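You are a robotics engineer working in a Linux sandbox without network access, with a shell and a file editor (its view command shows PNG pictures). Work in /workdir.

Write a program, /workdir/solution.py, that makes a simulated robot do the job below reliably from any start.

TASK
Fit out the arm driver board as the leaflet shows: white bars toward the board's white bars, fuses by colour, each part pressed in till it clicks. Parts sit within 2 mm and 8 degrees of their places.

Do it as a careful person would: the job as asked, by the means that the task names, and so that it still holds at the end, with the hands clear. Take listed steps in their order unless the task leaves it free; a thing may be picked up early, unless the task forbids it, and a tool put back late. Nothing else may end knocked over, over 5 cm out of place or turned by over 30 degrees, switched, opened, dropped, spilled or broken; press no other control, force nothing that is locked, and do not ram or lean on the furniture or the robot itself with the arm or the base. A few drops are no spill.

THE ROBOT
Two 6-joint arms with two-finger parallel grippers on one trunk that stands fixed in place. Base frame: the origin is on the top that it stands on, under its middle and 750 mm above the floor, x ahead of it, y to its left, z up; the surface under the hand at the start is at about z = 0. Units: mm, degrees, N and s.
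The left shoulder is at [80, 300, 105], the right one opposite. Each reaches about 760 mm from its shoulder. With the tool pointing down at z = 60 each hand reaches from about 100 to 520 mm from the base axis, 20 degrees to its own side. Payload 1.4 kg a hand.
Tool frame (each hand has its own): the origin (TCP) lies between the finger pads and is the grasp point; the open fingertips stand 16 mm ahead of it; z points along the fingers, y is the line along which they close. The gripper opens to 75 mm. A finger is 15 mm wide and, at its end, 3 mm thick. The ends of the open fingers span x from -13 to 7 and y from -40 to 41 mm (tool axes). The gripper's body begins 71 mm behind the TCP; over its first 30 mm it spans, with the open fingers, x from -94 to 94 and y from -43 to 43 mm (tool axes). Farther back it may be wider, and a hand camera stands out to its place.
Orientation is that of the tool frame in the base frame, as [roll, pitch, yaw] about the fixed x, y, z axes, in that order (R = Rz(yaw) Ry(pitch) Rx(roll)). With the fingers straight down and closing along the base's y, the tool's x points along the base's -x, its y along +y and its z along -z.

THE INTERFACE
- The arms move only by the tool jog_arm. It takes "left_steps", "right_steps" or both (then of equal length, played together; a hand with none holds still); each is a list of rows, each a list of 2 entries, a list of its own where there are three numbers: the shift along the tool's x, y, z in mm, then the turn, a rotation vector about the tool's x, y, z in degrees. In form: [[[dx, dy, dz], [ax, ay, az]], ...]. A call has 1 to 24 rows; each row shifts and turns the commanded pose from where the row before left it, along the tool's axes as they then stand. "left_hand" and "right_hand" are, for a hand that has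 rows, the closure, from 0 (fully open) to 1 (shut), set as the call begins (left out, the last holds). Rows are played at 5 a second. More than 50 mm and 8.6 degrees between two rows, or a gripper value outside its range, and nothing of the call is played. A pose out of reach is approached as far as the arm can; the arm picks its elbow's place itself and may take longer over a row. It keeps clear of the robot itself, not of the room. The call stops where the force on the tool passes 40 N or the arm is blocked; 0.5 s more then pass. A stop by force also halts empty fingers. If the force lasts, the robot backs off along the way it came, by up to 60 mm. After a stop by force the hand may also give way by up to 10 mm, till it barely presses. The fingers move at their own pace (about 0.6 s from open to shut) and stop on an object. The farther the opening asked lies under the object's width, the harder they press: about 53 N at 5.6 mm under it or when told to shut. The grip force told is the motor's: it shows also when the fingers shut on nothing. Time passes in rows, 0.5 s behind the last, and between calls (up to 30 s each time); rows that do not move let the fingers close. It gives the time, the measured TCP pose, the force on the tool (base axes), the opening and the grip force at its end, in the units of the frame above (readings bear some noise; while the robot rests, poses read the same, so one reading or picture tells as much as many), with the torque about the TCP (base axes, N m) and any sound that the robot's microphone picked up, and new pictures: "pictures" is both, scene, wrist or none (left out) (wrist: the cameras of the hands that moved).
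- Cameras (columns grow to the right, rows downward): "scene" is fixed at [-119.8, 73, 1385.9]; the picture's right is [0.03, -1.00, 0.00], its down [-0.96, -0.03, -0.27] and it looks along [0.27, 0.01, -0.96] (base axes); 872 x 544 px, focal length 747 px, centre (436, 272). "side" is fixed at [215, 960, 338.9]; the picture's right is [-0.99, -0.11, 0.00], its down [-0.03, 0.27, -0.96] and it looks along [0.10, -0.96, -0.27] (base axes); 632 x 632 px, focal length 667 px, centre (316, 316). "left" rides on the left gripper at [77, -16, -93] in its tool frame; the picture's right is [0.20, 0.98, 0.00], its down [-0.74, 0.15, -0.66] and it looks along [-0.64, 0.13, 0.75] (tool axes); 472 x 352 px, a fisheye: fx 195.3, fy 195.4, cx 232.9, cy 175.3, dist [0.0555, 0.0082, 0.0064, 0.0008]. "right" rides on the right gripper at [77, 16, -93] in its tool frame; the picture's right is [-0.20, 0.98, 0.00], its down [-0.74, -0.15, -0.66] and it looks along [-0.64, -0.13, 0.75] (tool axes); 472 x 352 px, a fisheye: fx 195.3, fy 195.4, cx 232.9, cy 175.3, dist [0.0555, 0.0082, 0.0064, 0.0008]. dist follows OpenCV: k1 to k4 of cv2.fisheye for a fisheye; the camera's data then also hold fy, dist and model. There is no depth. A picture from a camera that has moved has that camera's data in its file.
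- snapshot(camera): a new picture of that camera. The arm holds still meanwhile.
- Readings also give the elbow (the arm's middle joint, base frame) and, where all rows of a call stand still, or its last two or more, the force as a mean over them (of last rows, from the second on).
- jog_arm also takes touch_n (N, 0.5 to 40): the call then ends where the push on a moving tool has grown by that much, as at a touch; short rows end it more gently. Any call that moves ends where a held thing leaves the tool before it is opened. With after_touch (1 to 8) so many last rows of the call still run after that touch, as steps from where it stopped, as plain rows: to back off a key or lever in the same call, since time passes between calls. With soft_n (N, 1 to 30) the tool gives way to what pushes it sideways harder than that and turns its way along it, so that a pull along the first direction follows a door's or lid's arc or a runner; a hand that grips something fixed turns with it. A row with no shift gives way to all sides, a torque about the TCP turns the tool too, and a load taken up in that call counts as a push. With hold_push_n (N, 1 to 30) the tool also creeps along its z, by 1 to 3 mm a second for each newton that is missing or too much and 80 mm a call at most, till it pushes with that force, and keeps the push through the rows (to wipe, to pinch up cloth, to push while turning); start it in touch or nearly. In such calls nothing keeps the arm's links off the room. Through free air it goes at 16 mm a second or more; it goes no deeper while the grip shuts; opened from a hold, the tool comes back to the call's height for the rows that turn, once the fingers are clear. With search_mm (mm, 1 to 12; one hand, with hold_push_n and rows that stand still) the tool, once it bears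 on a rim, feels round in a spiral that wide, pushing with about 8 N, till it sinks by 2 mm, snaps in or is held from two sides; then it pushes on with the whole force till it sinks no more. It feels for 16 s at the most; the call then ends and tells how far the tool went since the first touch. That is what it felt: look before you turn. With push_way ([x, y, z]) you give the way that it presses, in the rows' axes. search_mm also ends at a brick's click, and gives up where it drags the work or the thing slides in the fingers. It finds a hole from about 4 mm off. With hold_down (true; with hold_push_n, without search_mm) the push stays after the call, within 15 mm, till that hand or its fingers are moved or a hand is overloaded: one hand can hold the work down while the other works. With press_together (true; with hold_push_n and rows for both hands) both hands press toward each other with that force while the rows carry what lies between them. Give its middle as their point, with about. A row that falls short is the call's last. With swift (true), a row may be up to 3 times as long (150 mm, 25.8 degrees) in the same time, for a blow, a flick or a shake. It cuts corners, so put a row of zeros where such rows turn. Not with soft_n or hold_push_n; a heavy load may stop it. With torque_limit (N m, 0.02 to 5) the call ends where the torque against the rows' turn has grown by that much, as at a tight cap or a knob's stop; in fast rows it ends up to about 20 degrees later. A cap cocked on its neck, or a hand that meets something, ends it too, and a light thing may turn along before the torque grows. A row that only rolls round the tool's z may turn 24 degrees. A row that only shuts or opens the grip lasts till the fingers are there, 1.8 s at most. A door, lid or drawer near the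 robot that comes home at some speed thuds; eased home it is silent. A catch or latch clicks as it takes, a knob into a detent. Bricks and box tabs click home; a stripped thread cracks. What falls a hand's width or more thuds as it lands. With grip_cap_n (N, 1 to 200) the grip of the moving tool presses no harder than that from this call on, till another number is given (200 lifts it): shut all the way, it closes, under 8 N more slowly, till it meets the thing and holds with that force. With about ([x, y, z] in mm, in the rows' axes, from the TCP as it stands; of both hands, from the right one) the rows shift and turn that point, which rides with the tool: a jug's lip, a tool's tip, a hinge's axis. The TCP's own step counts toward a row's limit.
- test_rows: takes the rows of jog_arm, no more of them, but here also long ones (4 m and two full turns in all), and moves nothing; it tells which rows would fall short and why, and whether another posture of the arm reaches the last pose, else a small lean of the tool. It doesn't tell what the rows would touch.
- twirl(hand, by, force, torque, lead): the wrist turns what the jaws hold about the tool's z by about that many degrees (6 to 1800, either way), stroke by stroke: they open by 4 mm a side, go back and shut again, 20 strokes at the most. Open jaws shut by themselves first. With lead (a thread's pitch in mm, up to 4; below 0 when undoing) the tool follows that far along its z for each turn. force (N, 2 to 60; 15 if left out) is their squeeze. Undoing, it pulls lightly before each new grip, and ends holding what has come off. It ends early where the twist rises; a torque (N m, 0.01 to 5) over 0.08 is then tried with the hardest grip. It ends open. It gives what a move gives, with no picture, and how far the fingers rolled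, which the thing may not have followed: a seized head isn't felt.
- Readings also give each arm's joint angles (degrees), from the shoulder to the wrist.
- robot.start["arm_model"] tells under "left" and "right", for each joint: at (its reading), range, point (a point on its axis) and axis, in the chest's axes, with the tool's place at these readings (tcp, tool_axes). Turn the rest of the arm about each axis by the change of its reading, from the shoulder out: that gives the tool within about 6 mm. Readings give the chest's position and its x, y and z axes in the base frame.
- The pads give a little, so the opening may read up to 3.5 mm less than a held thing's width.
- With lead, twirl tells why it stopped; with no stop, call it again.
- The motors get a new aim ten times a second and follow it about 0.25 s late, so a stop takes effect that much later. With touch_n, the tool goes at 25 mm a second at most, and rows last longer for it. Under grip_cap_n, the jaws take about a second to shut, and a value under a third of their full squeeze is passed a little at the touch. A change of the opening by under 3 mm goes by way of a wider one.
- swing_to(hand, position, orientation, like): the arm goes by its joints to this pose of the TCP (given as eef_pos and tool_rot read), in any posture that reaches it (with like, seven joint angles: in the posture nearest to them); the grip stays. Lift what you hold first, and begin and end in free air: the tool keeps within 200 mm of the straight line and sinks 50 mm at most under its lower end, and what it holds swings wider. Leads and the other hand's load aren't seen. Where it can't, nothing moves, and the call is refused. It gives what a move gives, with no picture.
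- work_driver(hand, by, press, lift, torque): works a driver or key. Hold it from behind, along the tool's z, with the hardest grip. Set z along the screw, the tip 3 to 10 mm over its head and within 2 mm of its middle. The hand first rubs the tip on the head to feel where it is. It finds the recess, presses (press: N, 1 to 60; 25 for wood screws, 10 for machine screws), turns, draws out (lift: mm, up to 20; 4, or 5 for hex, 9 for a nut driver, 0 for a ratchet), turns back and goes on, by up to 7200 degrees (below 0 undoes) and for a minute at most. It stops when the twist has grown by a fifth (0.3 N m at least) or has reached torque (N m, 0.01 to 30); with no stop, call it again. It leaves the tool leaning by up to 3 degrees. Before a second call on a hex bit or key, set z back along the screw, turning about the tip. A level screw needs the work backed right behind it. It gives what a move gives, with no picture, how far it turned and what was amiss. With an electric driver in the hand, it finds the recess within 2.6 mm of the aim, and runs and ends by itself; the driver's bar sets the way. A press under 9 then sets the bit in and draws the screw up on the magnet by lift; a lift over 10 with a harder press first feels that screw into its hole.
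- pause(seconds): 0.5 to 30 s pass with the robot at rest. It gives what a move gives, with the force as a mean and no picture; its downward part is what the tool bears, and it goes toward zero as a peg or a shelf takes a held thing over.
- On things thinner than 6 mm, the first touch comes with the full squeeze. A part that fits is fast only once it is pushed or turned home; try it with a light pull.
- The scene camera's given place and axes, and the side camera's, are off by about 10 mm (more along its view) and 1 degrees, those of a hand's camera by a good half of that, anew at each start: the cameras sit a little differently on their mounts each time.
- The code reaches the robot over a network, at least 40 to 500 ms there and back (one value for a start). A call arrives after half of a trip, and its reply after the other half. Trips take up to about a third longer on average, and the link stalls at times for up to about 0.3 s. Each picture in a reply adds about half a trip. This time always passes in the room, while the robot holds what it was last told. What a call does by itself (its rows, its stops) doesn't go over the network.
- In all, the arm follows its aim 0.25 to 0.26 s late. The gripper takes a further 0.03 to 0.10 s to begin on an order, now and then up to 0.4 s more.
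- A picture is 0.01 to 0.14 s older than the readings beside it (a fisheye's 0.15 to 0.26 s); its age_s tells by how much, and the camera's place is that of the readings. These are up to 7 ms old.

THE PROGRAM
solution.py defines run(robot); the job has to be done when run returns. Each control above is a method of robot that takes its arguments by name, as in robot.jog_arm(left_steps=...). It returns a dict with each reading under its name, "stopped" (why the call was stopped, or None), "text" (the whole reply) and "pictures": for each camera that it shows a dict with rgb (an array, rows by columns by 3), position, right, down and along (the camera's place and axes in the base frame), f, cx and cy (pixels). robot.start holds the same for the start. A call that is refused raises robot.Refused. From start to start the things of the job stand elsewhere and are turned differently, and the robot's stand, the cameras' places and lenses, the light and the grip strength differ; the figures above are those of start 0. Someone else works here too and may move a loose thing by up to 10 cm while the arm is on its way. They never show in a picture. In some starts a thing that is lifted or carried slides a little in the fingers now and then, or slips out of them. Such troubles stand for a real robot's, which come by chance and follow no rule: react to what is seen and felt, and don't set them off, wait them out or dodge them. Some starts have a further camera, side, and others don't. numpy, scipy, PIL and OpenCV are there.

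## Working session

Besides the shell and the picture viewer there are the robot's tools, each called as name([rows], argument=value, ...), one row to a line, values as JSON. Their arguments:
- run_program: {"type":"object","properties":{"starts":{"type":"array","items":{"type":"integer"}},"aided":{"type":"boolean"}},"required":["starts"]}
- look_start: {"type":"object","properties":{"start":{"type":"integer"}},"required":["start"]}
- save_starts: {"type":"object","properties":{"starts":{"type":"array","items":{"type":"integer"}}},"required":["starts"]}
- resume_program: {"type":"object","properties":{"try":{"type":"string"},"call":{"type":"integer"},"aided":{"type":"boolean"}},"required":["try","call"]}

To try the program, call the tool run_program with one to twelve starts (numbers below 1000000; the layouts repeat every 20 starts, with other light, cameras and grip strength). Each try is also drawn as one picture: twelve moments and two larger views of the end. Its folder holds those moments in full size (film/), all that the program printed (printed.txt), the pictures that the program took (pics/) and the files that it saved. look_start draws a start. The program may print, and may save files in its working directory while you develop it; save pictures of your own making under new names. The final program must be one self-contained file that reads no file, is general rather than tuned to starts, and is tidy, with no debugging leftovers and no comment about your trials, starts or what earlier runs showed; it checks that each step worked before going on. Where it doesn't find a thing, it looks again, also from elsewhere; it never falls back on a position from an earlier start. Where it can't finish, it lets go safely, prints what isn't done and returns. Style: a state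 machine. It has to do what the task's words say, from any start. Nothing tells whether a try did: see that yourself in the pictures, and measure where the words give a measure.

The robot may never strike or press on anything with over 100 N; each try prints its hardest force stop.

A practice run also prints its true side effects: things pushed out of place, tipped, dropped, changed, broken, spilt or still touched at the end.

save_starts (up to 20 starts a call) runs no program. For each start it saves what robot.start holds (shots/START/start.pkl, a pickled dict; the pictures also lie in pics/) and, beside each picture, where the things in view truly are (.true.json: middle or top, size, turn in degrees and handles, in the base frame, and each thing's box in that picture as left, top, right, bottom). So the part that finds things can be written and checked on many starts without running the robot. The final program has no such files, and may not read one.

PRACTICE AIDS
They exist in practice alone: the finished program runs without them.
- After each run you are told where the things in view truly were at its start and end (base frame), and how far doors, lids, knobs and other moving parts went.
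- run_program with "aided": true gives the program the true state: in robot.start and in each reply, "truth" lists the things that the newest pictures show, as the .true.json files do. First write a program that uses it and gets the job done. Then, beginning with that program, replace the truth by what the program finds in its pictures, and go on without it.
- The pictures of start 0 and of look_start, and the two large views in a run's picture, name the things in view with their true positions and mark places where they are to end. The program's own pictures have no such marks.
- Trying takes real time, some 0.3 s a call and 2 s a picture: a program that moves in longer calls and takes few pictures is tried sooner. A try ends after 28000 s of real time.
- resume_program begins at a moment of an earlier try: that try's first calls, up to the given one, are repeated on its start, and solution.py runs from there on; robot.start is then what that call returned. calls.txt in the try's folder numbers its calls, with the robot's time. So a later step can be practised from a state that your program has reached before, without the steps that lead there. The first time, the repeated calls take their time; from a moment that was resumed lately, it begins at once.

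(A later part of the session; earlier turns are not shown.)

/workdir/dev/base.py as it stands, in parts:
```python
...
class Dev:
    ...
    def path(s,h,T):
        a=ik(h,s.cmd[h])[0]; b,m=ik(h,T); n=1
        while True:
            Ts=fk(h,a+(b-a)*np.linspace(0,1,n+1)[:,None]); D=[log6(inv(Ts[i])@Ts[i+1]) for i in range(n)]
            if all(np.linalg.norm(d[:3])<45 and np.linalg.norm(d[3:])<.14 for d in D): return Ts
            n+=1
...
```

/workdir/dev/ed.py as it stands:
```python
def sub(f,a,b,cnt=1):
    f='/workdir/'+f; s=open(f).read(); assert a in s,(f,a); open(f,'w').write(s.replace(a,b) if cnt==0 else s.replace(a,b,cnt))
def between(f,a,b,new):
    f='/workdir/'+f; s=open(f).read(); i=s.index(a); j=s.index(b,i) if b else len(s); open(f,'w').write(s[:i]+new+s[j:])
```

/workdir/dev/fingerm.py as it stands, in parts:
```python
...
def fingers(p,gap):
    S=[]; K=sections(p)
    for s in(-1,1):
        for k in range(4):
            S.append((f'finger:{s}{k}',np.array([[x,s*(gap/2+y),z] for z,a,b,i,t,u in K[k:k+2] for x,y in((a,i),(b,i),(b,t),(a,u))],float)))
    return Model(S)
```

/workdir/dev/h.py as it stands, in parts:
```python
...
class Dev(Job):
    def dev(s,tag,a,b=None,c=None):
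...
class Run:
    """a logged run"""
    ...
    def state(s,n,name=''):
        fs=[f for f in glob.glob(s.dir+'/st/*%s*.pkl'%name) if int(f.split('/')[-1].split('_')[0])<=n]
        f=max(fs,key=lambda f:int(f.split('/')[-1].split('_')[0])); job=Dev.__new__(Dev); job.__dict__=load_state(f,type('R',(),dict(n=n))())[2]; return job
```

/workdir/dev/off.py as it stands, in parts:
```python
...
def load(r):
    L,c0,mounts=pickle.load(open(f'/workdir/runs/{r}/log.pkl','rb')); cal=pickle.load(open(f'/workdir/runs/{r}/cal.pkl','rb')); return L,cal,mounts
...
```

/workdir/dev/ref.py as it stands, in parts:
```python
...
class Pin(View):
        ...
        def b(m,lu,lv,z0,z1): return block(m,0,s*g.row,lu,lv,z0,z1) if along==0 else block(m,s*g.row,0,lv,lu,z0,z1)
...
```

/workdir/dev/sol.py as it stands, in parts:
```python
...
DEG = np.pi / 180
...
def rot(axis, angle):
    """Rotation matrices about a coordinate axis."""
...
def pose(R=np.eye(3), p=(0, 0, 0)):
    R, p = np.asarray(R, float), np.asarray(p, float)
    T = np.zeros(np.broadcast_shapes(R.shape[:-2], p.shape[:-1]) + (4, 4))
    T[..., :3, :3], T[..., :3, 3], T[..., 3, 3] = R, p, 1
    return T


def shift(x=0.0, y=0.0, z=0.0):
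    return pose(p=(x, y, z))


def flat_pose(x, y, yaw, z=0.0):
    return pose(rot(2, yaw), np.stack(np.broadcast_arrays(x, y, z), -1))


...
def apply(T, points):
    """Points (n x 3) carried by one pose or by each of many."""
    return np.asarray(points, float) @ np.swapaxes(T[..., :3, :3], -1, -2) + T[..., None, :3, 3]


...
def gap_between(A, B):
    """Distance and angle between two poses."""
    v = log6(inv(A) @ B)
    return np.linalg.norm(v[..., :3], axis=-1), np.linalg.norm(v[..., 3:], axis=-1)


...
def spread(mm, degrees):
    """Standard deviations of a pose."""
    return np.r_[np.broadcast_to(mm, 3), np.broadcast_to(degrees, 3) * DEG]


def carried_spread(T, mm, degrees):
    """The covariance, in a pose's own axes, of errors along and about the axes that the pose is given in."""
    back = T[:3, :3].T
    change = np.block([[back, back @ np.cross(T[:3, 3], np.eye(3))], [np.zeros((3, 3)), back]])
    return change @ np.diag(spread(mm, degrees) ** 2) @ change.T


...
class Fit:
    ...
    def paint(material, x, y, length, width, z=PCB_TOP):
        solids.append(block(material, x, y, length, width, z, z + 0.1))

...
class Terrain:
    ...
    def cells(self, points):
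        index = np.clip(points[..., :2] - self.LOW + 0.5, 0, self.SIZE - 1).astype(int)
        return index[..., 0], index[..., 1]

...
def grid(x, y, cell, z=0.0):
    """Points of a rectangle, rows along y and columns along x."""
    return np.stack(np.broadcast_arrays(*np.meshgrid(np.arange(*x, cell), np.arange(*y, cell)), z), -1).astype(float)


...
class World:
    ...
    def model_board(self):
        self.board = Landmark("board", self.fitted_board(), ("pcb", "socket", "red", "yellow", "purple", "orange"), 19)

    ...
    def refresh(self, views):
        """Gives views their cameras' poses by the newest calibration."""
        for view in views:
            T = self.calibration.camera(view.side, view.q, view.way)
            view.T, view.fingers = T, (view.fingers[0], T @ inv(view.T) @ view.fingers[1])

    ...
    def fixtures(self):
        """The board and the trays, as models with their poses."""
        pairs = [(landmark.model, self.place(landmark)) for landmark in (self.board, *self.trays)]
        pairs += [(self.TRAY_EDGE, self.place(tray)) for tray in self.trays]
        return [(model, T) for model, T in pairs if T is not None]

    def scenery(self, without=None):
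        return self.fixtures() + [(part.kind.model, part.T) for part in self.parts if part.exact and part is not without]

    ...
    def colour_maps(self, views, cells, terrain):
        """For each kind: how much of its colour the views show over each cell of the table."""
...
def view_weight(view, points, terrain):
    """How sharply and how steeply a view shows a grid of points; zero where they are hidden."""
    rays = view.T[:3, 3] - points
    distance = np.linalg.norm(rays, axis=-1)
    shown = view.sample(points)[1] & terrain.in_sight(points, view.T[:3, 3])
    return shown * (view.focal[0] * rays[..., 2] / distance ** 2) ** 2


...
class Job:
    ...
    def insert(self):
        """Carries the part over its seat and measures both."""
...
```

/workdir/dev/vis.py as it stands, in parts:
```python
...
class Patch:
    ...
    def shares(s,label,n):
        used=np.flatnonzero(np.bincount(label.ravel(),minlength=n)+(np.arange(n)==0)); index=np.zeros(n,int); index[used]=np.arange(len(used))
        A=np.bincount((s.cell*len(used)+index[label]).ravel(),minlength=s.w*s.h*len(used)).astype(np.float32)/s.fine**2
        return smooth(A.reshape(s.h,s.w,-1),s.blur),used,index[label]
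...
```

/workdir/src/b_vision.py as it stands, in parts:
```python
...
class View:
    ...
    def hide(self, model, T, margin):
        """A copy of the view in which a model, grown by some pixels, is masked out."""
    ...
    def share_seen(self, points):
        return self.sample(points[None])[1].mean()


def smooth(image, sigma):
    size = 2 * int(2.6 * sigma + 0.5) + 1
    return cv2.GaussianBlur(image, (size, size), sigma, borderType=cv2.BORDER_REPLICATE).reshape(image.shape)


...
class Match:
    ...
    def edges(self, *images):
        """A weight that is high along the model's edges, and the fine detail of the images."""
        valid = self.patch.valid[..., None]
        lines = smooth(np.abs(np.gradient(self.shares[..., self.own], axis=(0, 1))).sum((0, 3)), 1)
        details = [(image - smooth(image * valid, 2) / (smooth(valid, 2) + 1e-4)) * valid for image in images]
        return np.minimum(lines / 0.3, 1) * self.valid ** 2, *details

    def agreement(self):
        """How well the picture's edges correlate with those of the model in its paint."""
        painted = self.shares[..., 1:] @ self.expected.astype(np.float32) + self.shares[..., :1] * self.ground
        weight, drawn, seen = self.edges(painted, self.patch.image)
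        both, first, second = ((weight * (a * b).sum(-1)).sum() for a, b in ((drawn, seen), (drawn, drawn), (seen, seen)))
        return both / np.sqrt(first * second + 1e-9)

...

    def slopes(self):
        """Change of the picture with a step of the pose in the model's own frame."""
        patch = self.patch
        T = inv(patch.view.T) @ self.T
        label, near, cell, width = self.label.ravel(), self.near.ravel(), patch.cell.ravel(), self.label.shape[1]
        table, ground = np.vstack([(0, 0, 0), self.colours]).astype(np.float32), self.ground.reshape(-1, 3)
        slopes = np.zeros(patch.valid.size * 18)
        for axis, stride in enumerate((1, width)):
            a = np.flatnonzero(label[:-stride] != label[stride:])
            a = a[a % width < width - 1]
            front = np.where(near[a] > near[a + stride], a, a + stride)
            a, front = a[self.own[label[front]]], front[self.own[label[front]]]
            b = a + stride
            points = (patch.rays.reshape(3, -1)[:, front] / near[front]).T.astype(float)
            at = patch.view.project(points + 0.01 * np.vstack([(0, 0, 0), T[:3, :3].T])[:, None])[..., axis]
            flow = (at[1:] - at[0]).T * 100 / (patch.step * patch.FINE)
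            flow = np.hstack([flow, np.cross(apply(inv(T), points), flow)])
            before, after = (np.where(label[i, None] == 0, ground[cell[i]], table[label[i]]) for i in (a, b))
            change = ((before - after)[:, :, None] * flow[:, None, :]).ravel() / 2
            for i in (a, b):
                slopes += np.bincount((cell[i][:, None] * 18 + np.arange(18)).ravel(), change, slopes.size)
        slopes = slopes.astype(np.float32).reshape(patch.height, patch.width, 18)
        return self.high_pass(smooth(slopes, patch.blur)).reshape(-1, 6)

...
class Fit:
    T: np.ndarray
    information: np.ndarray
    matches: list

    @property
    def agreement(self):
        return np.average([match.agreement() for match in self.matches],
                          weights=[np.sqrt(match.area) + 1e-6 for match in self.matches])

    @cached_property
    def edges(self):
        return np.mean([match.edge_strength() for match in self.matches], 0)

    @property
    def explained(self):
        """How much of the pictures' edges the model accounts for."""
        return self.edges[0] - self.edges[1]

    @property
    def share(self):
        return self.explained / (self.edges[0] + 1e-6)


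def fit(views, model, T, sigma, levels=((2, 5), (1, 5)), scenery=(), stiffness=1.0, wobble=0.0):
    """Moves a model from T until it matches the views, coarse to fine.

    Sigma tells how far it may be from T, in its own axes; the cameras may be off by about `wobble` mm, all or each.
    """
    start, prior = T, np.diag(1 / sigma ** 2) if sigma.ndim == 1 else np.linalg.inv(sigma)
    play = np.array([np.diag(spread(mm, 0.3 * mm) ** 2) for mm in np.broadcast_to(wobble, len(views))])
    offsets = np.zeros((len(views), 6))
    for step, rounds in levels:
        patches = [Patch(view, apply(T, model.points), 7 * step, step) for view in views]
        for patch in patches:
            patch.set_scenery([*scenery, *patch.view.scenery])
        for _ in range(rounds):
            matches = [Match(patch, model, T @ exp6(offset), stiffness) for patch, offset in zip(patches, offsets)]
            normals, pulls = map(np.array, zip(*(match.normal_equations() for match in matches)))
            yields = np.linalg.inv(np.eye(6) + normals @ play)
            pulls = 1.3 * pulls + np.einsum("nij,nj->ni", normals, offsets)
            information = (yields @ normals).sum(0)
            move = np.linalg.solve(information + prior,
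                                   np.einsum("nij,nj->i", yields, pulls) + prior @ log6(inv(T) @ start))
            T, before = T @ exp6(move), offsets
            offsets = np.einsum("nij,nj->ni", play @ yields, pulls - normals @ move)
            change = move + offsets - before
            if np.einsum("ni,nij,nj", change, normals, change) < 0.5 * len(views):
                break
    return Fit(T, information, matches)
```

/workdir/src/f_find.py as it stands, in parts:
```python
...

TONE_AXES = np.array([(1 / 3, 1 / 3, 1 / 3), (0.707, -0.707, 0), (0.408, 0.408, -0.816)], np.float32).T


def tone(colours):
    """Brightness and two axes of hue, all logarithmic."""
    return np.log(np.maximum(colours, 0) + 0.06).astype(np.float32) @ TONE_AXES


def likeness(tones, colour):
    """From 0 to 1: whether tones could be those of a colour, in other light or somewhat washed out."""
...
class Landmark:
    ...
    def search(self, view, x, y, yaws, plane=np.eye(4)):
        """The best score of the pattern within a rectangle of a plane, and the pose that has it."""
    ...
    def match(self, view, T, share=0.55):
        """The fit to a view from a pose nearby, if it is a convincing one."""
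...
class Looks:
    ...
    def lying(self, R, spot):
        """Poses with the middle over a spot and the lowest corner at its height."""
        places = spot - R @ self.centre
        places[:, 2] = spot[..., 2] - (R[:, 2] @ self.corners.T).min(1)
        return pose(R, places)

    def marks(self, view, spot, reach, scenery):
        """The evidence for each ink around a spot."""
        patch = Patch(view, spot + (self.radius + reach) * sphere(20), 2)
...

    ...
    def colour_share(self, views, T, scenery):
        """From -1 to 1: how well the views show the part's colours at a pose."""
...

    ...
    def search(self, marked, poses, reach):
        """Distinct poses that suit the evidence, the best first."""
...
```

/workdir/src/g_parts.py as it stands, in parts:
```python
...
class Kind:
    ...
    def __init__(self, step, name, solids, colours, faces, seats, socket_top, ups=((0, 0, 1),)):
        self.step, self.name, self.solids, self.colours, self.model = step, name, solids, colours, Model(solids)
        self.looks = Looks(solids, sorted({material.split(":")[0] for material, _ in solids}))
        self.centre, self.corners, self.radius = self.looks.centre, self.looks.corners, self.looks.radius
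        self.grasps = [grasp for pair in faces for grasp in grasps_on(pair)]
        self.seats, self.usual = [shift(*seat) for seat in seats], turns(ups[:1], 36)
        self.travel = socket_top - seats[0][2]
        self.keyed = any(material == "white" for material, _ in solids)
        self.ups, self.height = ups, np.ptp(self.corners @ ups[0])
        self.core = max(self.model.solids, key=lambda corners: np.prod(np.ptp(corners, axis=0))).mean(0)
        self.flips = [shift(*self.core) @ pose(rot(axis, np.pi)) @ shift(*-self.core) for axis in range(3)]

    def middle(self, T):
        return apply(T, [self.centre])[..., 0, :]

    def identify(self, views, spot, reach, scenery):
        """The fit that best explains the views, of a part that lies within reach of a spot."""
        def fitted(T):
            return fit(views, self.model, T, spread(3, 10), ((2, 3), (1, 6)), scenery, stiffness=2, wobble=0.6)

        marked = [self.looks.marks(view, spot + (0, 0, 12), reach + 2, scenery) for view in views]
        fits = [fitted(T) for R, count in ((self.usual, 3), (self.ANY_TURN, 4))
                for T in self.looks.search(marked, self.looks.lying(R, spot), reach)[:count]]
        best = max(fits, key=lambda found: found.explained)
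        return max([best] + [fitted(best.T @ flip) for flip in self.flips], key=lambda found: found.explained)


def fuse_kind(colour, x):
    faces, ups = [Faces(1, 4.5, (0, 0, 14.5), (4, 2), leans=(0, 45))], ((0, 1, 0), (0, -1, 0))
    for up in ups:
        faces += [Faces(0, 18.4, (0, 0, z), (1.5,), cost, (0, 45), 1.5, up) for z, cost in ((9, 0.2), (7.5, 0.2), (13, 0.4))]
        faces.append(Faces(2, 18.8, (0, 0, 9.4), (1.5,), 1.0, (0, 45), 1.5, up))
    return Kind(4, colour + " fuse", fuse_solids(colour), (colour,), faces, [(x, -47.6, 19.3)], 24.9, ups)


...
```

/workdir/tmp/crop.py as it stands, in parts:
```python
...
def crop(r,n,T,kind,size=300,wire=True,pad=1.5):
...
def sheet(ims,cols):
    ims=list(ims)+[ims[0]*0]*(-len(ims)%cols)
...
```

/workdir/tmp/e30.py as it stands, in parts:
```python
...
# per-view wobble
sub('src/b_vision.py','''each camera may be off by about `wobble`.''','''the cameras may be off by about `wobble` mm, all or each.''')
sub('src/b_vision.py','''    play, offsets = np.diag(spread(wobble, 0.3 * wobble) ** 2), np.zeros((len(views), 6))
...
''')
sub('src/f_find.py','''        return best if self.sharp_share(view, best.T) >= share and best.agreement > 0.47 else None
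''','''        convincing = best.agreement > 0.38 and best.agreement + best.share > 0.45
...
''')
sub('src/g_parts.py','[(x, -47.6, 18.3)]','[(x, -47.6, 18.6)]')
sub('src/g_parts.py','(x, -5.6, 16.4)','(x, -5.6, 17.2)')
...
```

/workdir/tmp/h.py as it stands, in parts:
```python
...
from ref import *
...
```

```bash
cd /workdir; PYTHONPATH=dev python3 - <<'E'
from ed import *
f='src/b_vision.py'
between(f,"    def agreement(self):\n        \"\"\"How well the picture's edges","    def slopes(self):",'''    def painted(self, colours):
        return self.shares[..., 1:] @ colours.astype(np.float32) + self.shares[..., :1] * self.ground

    def agreement(self):
        """How well the picture's edges correlate with those of the model in its paint."""
        weight, drawn, seen = self.edges(self.painted(self.expected), self.patch.image)
        both, first, second = ((weight * (a * b).sum(-1)).sum() for a, b in ((drawn, seen), (drawn, drawn), (seen, seen)))
        return both / np.sqrt(first * second + 1e-9)

    def lengths(self):
        """Lengths in mm along the model's edges, by contrast.

        They are: what the picture has, what the model leaves over of that, what the model has in its paint,
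        and how much of that the picture has in the same hues.
        """
        colours, mirrors = self.expected.copy(), np.flatnonzero(self.own[1:])[self.model.mirror[self.regions]]
        colours[mirrors] = self.colours[mirrors]
        tones = (tone(image) * np.float32((1, 2.5, 2.5)) for image in (self.painted(colours), self.patch.image))
        weight, whole, left, *hues = self.edges(self.patch.image, self.rest.astype(np.float32), *tones)
        drawn, seen = (detail / np.sqrt((detail ** 2).sum(-1, keepdims=True) + 0.11 ** 2) for detail in hues)
        strengths = [np.log1p((detail ** 2).sum(-1) / 0.04 ** 2) for detail in (whole, left)]
        view = self.patch.view
        scale = np.linalg.norm(view.T[:3, 3] - self.T[:3, 3]) / view.focal[0]
        return [scale * (weight * each).sum() for each in (*strengths, (drawn ** 2).sum(-1), (drawn * seen).sum(-1))]

''')
between(f,"    @cached_property\n    def edges(self):","def fit(views",'''    @cached_property
    def lengths(self):
        return np.mean([match.lengths() for match in self.matches], 0)

    @property
    def explained(self):
        """How much of the pictures' edges the model accounts for, in whatever colours."""
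        return self.lengths[0] - self.lengths[1]

    @property
    def share(self):
        return self.explained / (self.lengths[0] + 1e-6)

    @property
    def support(self):
        """The share of the model's edges that the pictures have in the right hues."""
        return self.lengths[3] / (self.lengths[2] + 1e-6)

    @property
    def merit(self):
        """Tells the right one from other poses of the same model."""
        return self.explained + 3 * self.lengths[3] - self.lengths[2]


''')
sub('src/f_find.py','''TONE_AXES = np.array([(1 / 3, 1 / 3, 1 / 3), (0.707, -0.707, 0), (0.408, 0.408, -0.816)], np.float32).T


def tone(colours):
    """Brightness and two axes of hue, all logarithmic."""
    return np.log(np.maximum(colours, 0) + 0.06).astype(np.float32) @ TONE_AXES


''','')
sub(f,'''def smooth(image, sigma):''','''TONE_AXES = np.array([(1 / 3, 1 / 3, 1 / 3), (0.707, -0.707, 0), (0.408, 0.408, -0.816)], np.float32).T


def tone(colours):
    """Brightness and two axes of hue, all logarithmic."""
    return np.log(np.maximum(colours, 0) + 0.06).astype(np.float32) @ TONE_AXES


def smooth(image, sigma):''')
f='src/g_parts.py'
between(f,"        self.flips = [","\n    def middle",'''        twins = [rot(axis, np.pi) for axis in range(3)]
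        if abs(np.subtract(*np.ptp(core, axis=0)[::2])) < 3:
            twins += [rot(1, np.pi / 2) @ R for R in (np.eye(3), *twins)]
        self.twins = shift(*self.core) @ pose(np.array(twins[:None if self.keyed else 2])) @ shift(*-self.core)
''')
sub(f,'''        self.core = max(self.model.solids, key=lambda corners: np.prod(np.ptp(corners, axis=0))).mean(0)
''','''        core = max(self.model.solids, key=lambda corners: np.prod(np.ptp(corners, axis=0)))
        self.core = core.mean(0)
''')
between(f,"    def identify(self, views","\n\ndef fuse_kind",'''    def identify(self, views, spot, reach, scenery):
        """Fits of a part that lies within reach of a spot, the best first."""
        def fitted(T):
            return fit(views, self.model, T, spread(3, 10), ((2, 3), (1, 6)), scenery, stiffness=2, wobble=0.6)

        marked = [self.looks.marks(view, spot + (0, 0, 12), reach + 2, scenery) for view in views]
        fits = [fitted(T) for R, count in ((self.usual, 3), (self.ANY_TURN, 4))
                for T in self.looks.search(marked, self.looks.lying(R, spot), reach)[:count]]
        fits += map(fitted, max(fits, key=lambda found: found.merit).T @ self.twins)
        return sorted(fits, key=lambda found: -found.merit)
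''')
E
./build.sh; cat > tmp/v5.py <<'E'
"""identify on the locate views of all episodes"""
import sys; sys.path.insert(0,'dev')
from h import *
E=pickle.load(open('tmp/eps.pkl','rb')); part=int(sys.argv[1]); out=[]; runs=sorted({e['run'] for e in E})[part::2]
for name in runs:
    r=Run(name)
    for ei,e in enumerate(E):
        if e['run']!=name: continue
        job=r.state(e['decide'],'decide'); w=job.world; p=job.part; kind=p.kind
        if kind.name!=e['kind']: print('kind?',name,ei); continue
        views=[r.view(n) for n in e['locate']]; w.refresh(views); views=[v.hide(*v.fingers,4) for v in views]
        views=[v for v in views if v.share_seen(apply(p.T,kind.corners))>0.7]
        if not views: continue
        terrain=w.terrain(p); spot=np.r_[p.middle[:2]+np.random.default_rng(ei).normal(size=2)*3,terrain.floor[terrain.cells(p.middle)]]; t0=time.time()
        fits=kind.identify(views,spot,16,w.scenery(p))
        out.append(dict(ep=ei,run=name,kind=kind.name,end=e['end'],ns=[v.n for v in views],Ts=[v.T for v in views],old=p.T,t=time.time()-t0,
            fits=[dict(T=f.T,L=f.lengths,ex=f.explained,merit=f.merit,sup=f.support,ag=f.agreement) for f in fits],col=kind.looks.colour_share(views,fits[0].T,w.fixtures())))
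pickle.dump(out,open('tmp/v5_%d.pkl'%part,'wb'))
E
cat > tmp/v6.py <<'E'
import sys; sys.path.insert(0,'dev'); sys.path.insert(0,'tmp')
from crop import *
D=pickle.load(open('tmp/v5_0.pkl','rb'))+pickle.load(open('tmp/v5_1.pkl','rb')); ims=[]; R={}
def ang(k,A,B):
    a=gap_between(A,B)[1]
    if not k.keyed: a=min(a,gap_between(A@flat_pose(0,0,np.pi),B)[1])
    return a/DEG
M=[]
for d in D:
    k=KINDS[d['kind']]; b=d['fits'][0]; riv=[f for f in d['fits'] if ang(k,f['T'],b['T'])>30]; m=b['merit']-max([f['merit'] for f in riv],default=0); a=ang(k,b['T'],d['old']); M.append((m,b['sup'],b['ex'],b['merit'],d['col']))
    if a>15 or m<100:
        print(d['run'],d['ep'],d['kind'],d['end'],d['ns'],'differs %.0f margin %.0f merit %.0f sup %.2f'%(a,m,b['merit'],b['sup']))
        if a>15:
            r=R.setdefault(d['run'],Run(d['run']))
            for n,T in list(zip(d['ns'],d['Ts']))*(3-len(d['ns'])):
                r.VN[n]['T']=T; ims+=[crop(r,n,b['T'],k,160,w) for w in (0,1)]
print(np.percentile(M,[0,2,5,10,25,50,90],axis=0), np.mean([d['t'] for d in D]))
if ims: sheet(ims,8)
E
export OMP_NUM_THREADS=1 OPENBLAS_NUM_THREADS=1; python3 tmp/v5.py 0 > tmp/o0.txt 2>&1 & python3 tmp/v5.py 1 > tmp/o1.txt 2>&1; wait; tail -n 3 tmp/o0.txt tmp/o1.txt; python3 tmp/v6.py
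```

```text
==> tmp/o0.txt <==

==> tmp/o1.txt <==
022_start14 83 red fuse set_down [202, 203] differs 98 margin 27 merit 136 sup 0.26
022_start14 88 yellow fuse drag [314, 315] differs 0 margin 90 merit 446 sup 0.52
022_start5 155 driver set_down [147, 148] differs 180 margin 20 merit 1309 sup 0.69
022_start5 156 driver release [254, 255] differs 0 margin 0 merit 1402 sup 0.82
022_start5 159 red fuse set_down [355, 357] differs 0 margin 15 merit 861 sup 0.82
022_start9 214 driver None [233, 234] differs 180 margin 249 merit 982 sup 0.68
021_start12 20 relay None [646, 648] differs 179 margin 12 merit 1099 sup 0.76
022_start13 64 red fuse set_down [189, 190] differs 0 margin 69 merit 806 sup 0.88
022_start13 72 relay set_down [396, 397] differs 180 margin 191 merit 1218 sup 0.71
022_start13 75 relay set_down [445, 447] differs 180 margin 199 merit 937 sup 0.68
022_start13 76 relay None [606, 608] differs 93 margin 3 merit 540 sup 0.58
022_start15 109 relay release [399, 400] differs 0 margin 88 merit 971 sup 0.73
022_start15 110 relay set_down [480, 481] differs 0 margin 14 merit 768 sup 0.57
022_start15 111 relay None [649, 650] differs 180 margin 241 merit 686 sup 0.64
022_start3 143 yellow fuse set_down [409, 410] differs 0 margin 76 merit 626 sup 0.64
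022_start7 182 plug None [439, 440] differs 177 margin 87 merit 641 sup 0.73
022_start7 188 relay None [555, 556] differs 1 margin 44 merit 940 sup 0.61
022_start7 197 relay None [582, 583] differs 0 margin 47 merit 1294 sup 0.80
022_start7 198 relay set_down [585, 586] differs 180 margin 159 merit 781 sup 0.58
022_start7 199 relay None [611, 612] differs 180 margin 294 merit 1064 sup 0.66
[[   0.18    0.26  187.68  136.27   -0.01]
 [  16.36    0.51  264.63  585.68    0.13]
 [  83.57    0.58  314.02  663.36    0.17]
 [ 160.65    0.63  388.72  730.13    0.22]
 [ 247.99    0.68  463.84  880.58    0.3 ]
 [ 808.45    0.74  648.35 1323.91    0.4 ]
 [2584.49    0.83 1426.71 2702.04    0.75]] 0.9679893371670745
```

View /workdir/tmp/s.png

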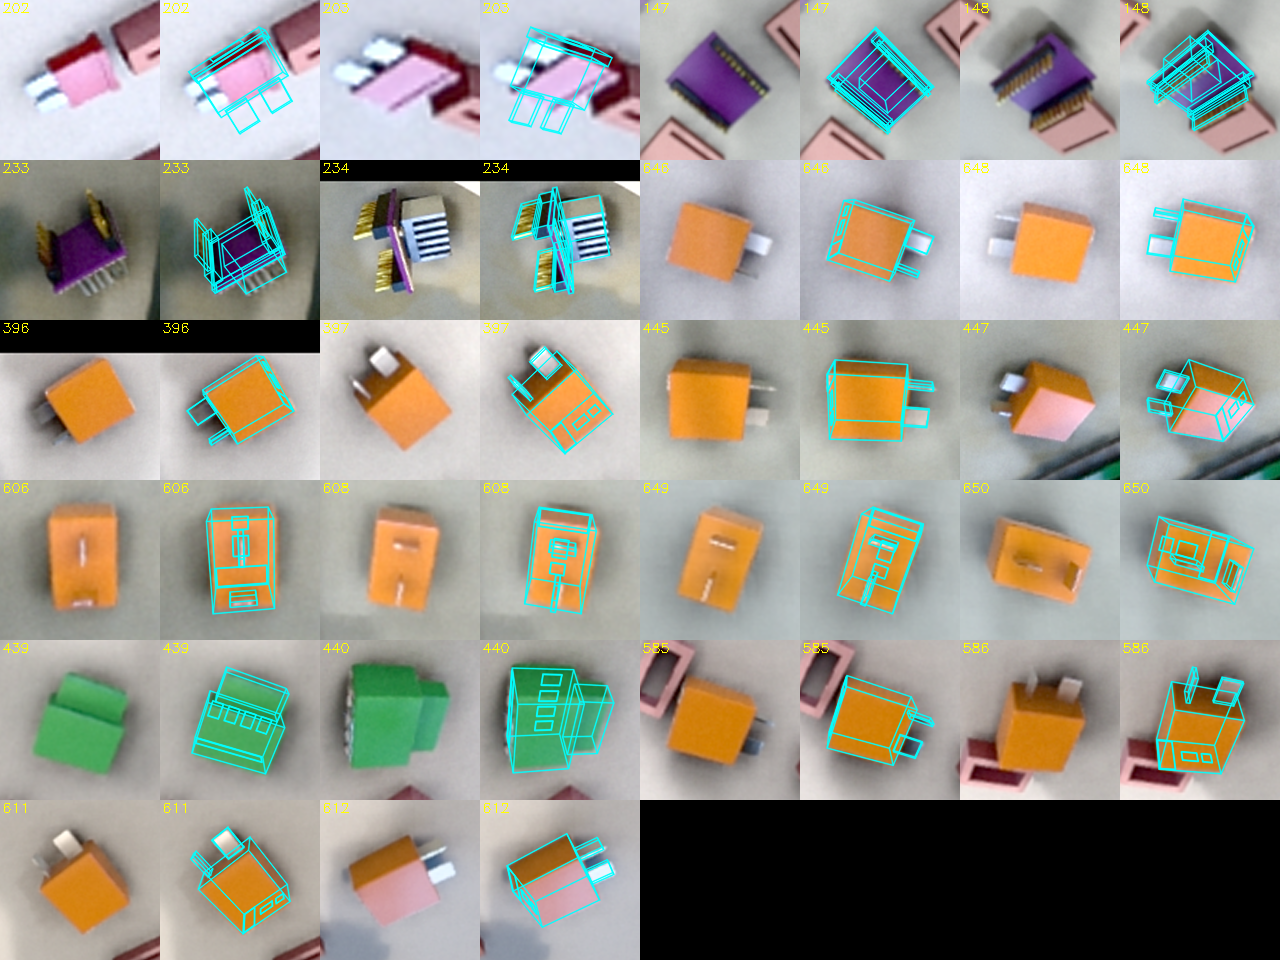

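```bash
cd /workdir; python3 - <<'E'
import pickle,numpy as np
np.set_printoptions(linewidth=200,suppress=True)
D=pickle.load(open('tmp/v2.pkl','rb')); from collections import defaultdict
P=defaultdict(list)
for d in D:
    S=np.array([f['ex']+3*f['m2_l3'] for f in d['f']]); P[d['ep'],d['run'],d['kind'],d['end']].append((d['tag'][:2],d['n'],int(S[1:].argmax()+1),int(S[1:].max()-S[0])))
for k,v in P.items():
    if max(x[3] for x in v)>0: print(k,' '.join('%s%d:#%d%+d'%x for x in v))
E
```

```text
(55, '021_start8', 'relay', 'release') ho571:#4-255 he577:#7+194 he578:#4-39 of579:#3-319 of580:#3-87 he589:#3-140 he591:#3-343
(126, '022_start21', 'relay', 'release') ho508:#1-507 he513:#4-88 he514:#6+73
(155, '022_start5', 'driver', 'set_down') ho149:#3-780 he154:#3-484 he156:#3-275 of157:#3+52 of158:#3+327 he184:#3-41 he187:#3+407
(206, '022_start9', 'driver', None) ho181:#1+41
(214, '022_start9', 'driver', None) ho235:#3+829 he240:#3+655 he242:#3+1064 of244:#3+941 of245:#3+978 he255:#3+593 he257:#3+563
(9, '021_start12', 'driver', None) ho339:#3+36
(20, '021_start12', 'relay', None) ho649:#1+540 he654:#1+239
(72, '022_start13', 'relay', 'set_down') ho398:#1+641 he403:#1+624 he404:#1+268
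(75, '022_start13', 'relay', 'set_down') ho450:#2+420 he455:#2+442 he456:#2+341 of457:#6-60 of458:#2-205 he478:#3-213 he480:#3-198
(76, '022_start13', 'relay', None) ho611:#6-5 he619:#6+69 he620:#6+154 of622:#6+731 of623:#6+696 he635:#6+1007 he637:#7+759
(109, '022_start15', 'relay', 'release') ho401:#4-227 he406:#5+206 he407:#5+152 of409:#6-771 of410:#6-660 he421:#1-730 he424:#6-748
(110, '022_start15', 'relay', 'set_down') ho483:#1+661 he488:#1+457 he490:#1+362 of491:#1+297 of492:#3-217 he506:#3-33 he509:#1+50
(111, '022_start15', 'relay', None) ho653:#2+159 he658:#6+487 he659:#5+304
(182, '022_start7', 'plug', None) ho441:#3+806
(198, '022_start7', 'relay', 'set_down') ho588:#1+398 he593:#1+286 he594:#6+60
(199, '022_start7', 'relay', None) ho613:#1+319 he618:#1+267 he620:#1+218 of621:#1+257 of622:#5+413 he629:#1+368
```

```bash
cd /workdir; cat > tmp/v7.py <<'E'
import sys; sys.path.insert(0,'dev')
from h import *
E=pickle.load(open('tmp/eps.pkl','rb')); part=int(sys.argv[1]); out=[]; runs=sorted({e['run'] for e in E})[part::2]; rng=np.random.default_rng(part)
for name in runs:
    r=Run(name)
    for ei,e in enumerate(E):
        if e['run']!=name or not e['views'] or e['views'][0][1]!='hover': continue
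        job=r.state(e['decide'],'decide'); kind=KINDS[e['kind']]; n,tag,T=e['views'][0]; v=r.view(n); sc=[*job.world.scenery(job.part),v.fingers]; row=[]
        for d in (0,10,25):
            a=rng.uniform(0,7); T0=shift(d*np.cos(a),d*np.sin(a))@T@pose(rot(2,rng.normal()*d*DEG))
            f=fit([v],kind.model,T0,carried_spread(pose(T[:3,:3]),(2.5,2.5,0.7),(1,1,2.5)),((2,4),(1,6)),sc,stiffness=2)
            row.append((f.support,f.explained,f.lengths[2],f.merit,gap_between(f.T,T)[0],gap_between(f.T,T0)[0]))
        out.append((ei,name,e['kind'],e['end'],n,np.array(row)))
pickle.dump(out,open('tmp/v7_%d.pkl'%part,'wb'))
E
export OMP_NUM_THREADS=1 OPENBLAS_NUM_THREADS=1; python3 tmp/v7.py 0 > tmp/o0.txt 2>&1 & python3 tmp/v7.py 1 > tmp/o1.txt 2>&1; wait; cat tmp/o0.txt tmp/o1.txt; python3 - <<'E'
import pickle,numpy as np,re,glob
np.set_printoptions(linewidth=200,suppress=True,precision=2)
D=pickle.load(open('tmp/v7_0.pkl','rb'))+pickle.load(open('tmp/v7_1.pkl','rb'))
for d in sorted(D,key=lambda d:d[5][0,3])[:16]: print(d[:5],d[5][0])
A=np.array([d[5] for d in D])
for k in (1,2):
    B=A[A[:,k,4]>4,k]; print(len(B),'absent',np.percentile(B[:,[0,1,3]],[50,75,90,95,99],axis=0).T)
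from collections import Counter
C=Counter()
for f in glob.glob('runs/022*/dev.txt'):
    n=0
    for l in open(f):
        m=re.match(r'\[\d+ .*\] (\w+) ?(.*)',l)
        if m and m[1]=='pick': n=0
        if m and m[1]=='press': n+=1
        if m and m[1]=='release': C[m[2].split()[-1],n]+=1
print(sorted(C.items()))
E
```

```text
(182, '022_start7', 'plug', None, 441) [  0.13 309.24 602.31 -49.56   0.26   0.26]
(208, '022_start9', 'driver', None, 202) [ 0.5  22.2  28.02 36.52  0.65  0.65]
(210, '022_start9', 'driver', None, 216) [ 0.55 23.4  28.08 41.7   0.66  0.66]
(209, '022_start9', 'driver', None, 205) [ 0.55 24.04 28.81 42.84  0.47  0.47]
(214, '022_start9', 'driver', None, 235) [  0.11 273.07 335.53  44.99   1.82   1.82]
(212, '022_start9', 'driver', None, 223) [ 0.73 18.07 31.05 55.33  0.4   0.4 ]
(211, '022_start9', 'driver', None, 220) [ 0.66 30.67 30.4  60.22  0.6   0.6 ]
(206, '022_start9', 'driver', None, 181) [ 0.78 21.6  29.78 61.92  0.57  0.57]
(9, '021_start12', 'driver', None, 339) [  0.37 255.79 624.01 322.23   3.22   3.22]
(12, '021_start12', 'red fuse', 'set_down', 394) [  0.43 314.64 297.27 404.07   0.29   0.29]
(45, '021_start8', 'driver', 'set_down', 254) [  0.54 162.18 386.27 404.67   0.66   0.66]
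(158, '022_start5', 'driver', 'release', 318) [  0.44 279.32 428.25 419.     0.31   0.31]
(19, '021_start12', 'relay', 'release', 611) [  0.41 337.5  436.84 434.09   0.22   0.22]
(134, '022_start3', 'driver', 'set_down', 187) [  0.6  223.33 271.9  438.9    1.63   1.63]
(72, '022_start13', 'relay', 'set_down', 398) [  0.56 158.46 412.39 442.07   0.55   0.55]
(102, '022_start15', 'red fuse', None, 213) [  0.49 330.56 268.02 452.86   0.3    0.3 ]
166 absent [[   0.15    0.33    0.42    0.48    0.64]
 [  26.35   99.44  174.29  276.37  459.43]
 [-210.21   13.72  204.8   335.03  863.73]]
209 absent [[   0.06    0.1     0.15    0.18    0.39]
 [ -60.74   13.77   97.7   146.56  190.89]
 [-413.22 -294.6  -141.84  -48.36   26.43]]
[(('display', 1), 7), (('display', 3), 1), (('driver', 1), 26), (('driver', 2), 3), (('driver', 3), 1), (('driver', 6), 1), (('fuse', 1), 17), (('fuse', 2), 3), (('fuse', 3), 1), (('plug', 1), 14), (('processor', 1), 8), (('relay', 1), 8), (('relay', 3), 1), (('relay', 5), 1)]
```

```bash
cd /workdir; cat > tmp/s1.py <<'E'
import sys; sys.path.insert(0,'dev')
from h import *
import json
for name in '022_start13 022_start14 022_start15 022_start21 022_start3 022_start5 022_start7 022_start9'.split():
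    r=Run(name); job=r.state(32,'choose') if 0 else None
    f=sorted(glob.glob(r.dir+'/st/*choose*'))[0]; n=int(f.split('/')[-1].split('_')[0]); job=r.state(n,'choose'); w=job.world
    tr={}
    for v in r.V:
        if v['n']<=n:
            for t in v['truth']:
                if 'display' in t['name'] or 'processor' in t['name'] or 'controller' in t['name']: tr[t['name']]=t
    print(name,n,[(t['name'][:12],t['centre'],t['tilt']) for t in tr.values()])
    for p in w.found:
        if p.kind.name in('display','processor'): print('     ',p.kind.name,p.middle.round(),'%.0f'%p.score,'KEPT' if any(p is q for q in w.parts) else '')
    print('     ',[l.strip() for l in open(r.dir+'/dev.txt') if 'in sight' in l or 'not where' in l][:5])
E
python3 tmp/s1.py
```

```text
022_start13 29 [('black proces', [260.0, 143.0, 13.0], 6), ('blue display', [465.0, 297.0, 12.0], 0)]
      processor [469. 296.   9.] 23 
      processor [252. 137.  14.] 399 KEPT
      processor [323.  16.  19.] 6 
      display [459. 290.  13.] 257 KEPT
      display [300.  37.  -9.] -1 
      display [ 346. -409.   -0.] -1 
      []
022_start14 27 [('black proces', [354.0, 152.0, 13.0], 6), ('blue display', [158.0, 114.0, 8.0], 0)]
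      processor [151. 119.  -6.] 50 
      processor [404. 269.  15.] -0 
      processor [389. -83.   4.] 25 KEPT
      display [155. 118.   4.] 539 KEPT
      display [413. 267.   4.] 10 
      display [344. 157.  13.] 26 
      ['** 52 it is not where it was', '** 58 none is in sight']
022_start15 28 [('black proces', [467.0, 268.0, 12.0], 0), ('blue display', [442.0, 31.0, 8.0], 0)]
      processor [444.  30.   4.] 16 
      processor [288. 171.  18.] 8 
      processor [450. 408.   4.] 1 
      display [440.  36.   4.] 281 KEPT
      display [443. 402.   8.] 8 
      display [285. 180. -15.] 2 
      ['** 49 none is in sight', '** 224 it is not where it was']
022_start21 28 [('black proces', [372.0, 510.0, 13.0], 2), ('blue display', [219.0, 436.0, 12.0], 0)]
      processor [221. 440.  20.] 121 KEPT
      processor [ 567. -217.   -1.] 23 
      processor [392. 254.  -3.] -0 
      display [ 559. -219.    8.] 34 
      display [371. 505.  -0.] 1 
      display [389. 258.  -7.] 3 
      ['** 28 none is in sight']
022_start3 28 [('black proces', [332.0, 112.0, 11.0], 24), ('blue display', [197.0, 68.0, 8.0], 0)]
      processor [192.  60.  18.] 14 
      processor [549. 211.  12.] 36 
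      processor [ 160. -374.    7.] -2 
      display [187.  66.   5.] 415 KEPT
      display [567. 208.   2.] 24 
      display [ 156. -376.  -13.] -2 
      ['** 57 none is in sight', '** 235 it is not where it was']
022_start5 29 [('black proces', [269.0, 401.0, 12.0], 0), ('blue display', [493.0, 309.0, 8.0], 0)]
      processor [480. 319.  21.] 38 
      processor [380. 425.   4.] -9 
      processor [229. 299.  25.] 1 
      display [491. 311.   7.] 189 KEPT
      display [377. 423.   7.] 16 
      display [228. 298.   5.] 31 
      ['** 68 none is in sight']
022_start7 27 [('black proces', [125.0, -169.0, 8.0], 0), ('blue display', [291.0, 136.0, 12.0], 0)]
      processor [297. 137.  24.] 163 KEPT
      processor [ 133. -171.   10.] 345 KEPT
      processor [ 284. -573.   15.] -2 
      display [ 287. -582.    6.] -2 
      display [ 169. -111.   25.] -1 
      display [ 303. -545.   -1.] 5 KEPT
      ['** 31 it is not where it was', '** 38 it is not where it was', '** 46 it is not where it was', '** 51 none is in sight', '** 605 it is not where it was']
022_start9 26 [('black proces', [474.0, 7.0, 8.0], 0), ('blue display', [397.0, 180.0, 12.0], 0)]
      processor [553. 240.  -1.] 19 
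      processor [453. -66.   8.] 5 
      processor [395. 188.   8.] 30 KEPT
      display [544. 249.   4.] 37 
      display [456. -59.  -5.] 16 
      display [469.  11.   0.] 6 KEPT
      ['** 28 it is not where it was', '** 34 it is not where it was', '** 207 it is not where it was']
```

```bash
cd /workdir; cat > tmp/sv.py <<'E'
import sys; sys.path.insert(0,'dev'); sys.path.insert(0,'tmp')
from crop import *
RUNS='021_start1 021_start12 021_start4 021_start6 021_start8 022_start13 022_start14 022_start15 022_start21 022_start3 022_start5 022_start7 022_start9'.split()
def kind_of(name):
    for k in KINDS:
        if all(x in name for x in k.split()) and 'tray' not in name and 'board' not in name: return k
def survey(name):
    r=Run(name); f=sorted(glob.glob(r.dir+'/st/*choose*'))[0]; n=int(f.split('/')[-1].split('_')[0]); job=r.state(n,'choose'); w=job.world; w.dropped=set(); w.model_board()
    views=[r.view(v['n']) for v in r.V if 0<v['n']<=n and v['n'] in r.files and not (v['n']==n and 0)]
    mounts={a.side:a.mount for a in job.arms}
    w.refresh(views)
    for v in views: v.fingers=(v.fingers[0],v.T@inv(mounts[v.side]))
    truth=[]
    for v in r.V:
        if v['n']<=n:
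            for t in v['truth']:
                k=kind_of(t['name'])
                if k:
                    truth=[x for x in truth if not(x[0]==k and (len(KINDS[k].seats)==1 or np.linalg.norm(x[1]-t['centre'])<12))]+[(k,np.array(t['centre']),t['tilt'])]
    return r,w,[v.hide(*v.fingers,8) for v in views],truth
if __name__=='__main__':
    ims=[]; crops=[]
    for name in sys.argv[1:]:
        r,w,views,truth=survey(name); terrain=w.terrain(); cells=grid((40,650),(-650,650),3.); cells[...,2]=terrain.floor[terrain.cells(cells)]
        w.parts=[]; terrain=w.terrain(); m=w.colour_maps(views,cells,terrain)[1]; im=cv2.cvtColor((np.clip(m*1.5,0,1)*255).astype(np.uint8),cv2.COLOR_GRAY2BGR); im=cv2.resize(im,None,fx=1.5,fy=1.5)
        for k,c,_ in truth:
            if k in('display','processor'):
                cv2.circle(im,(int((c[0]-40)/2),int((c[1]+650)/2)),20,(0,0,255) if k=='processor' else (255,0,0))
                if k=='processor':
                    ws=np.array([view_weight(v,c[None,None],terrain).item() for v in views]); print(name,np.sort(ws)[::-1][:5])
                    crops.append(np.hstack([crop(r,views[i].n,shift(*c)@shift(*-KINDS[k].centre),KINDS[k],102,0,1.3) for i in np.argsort(-ws)[:3]]))
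        ims.append(np.vstack([im,crops[-1]]))
    cv2.imwrite('tmp/s.png',np.hstack(ims))
E
python3 tmp/sv.py 022_start14 022_start15 022_start5 022_start9
```

```text
022_start14 [0.43 0.43 0.38 0.38 0.26]
022_start15 [0.36 0.36 0.27 0.27 0.23]
022_start5 [0.69 0.69 0.43 0.43 0.21]
022_start9 [0.33 0.33 0.22 0.22 0.19]
```

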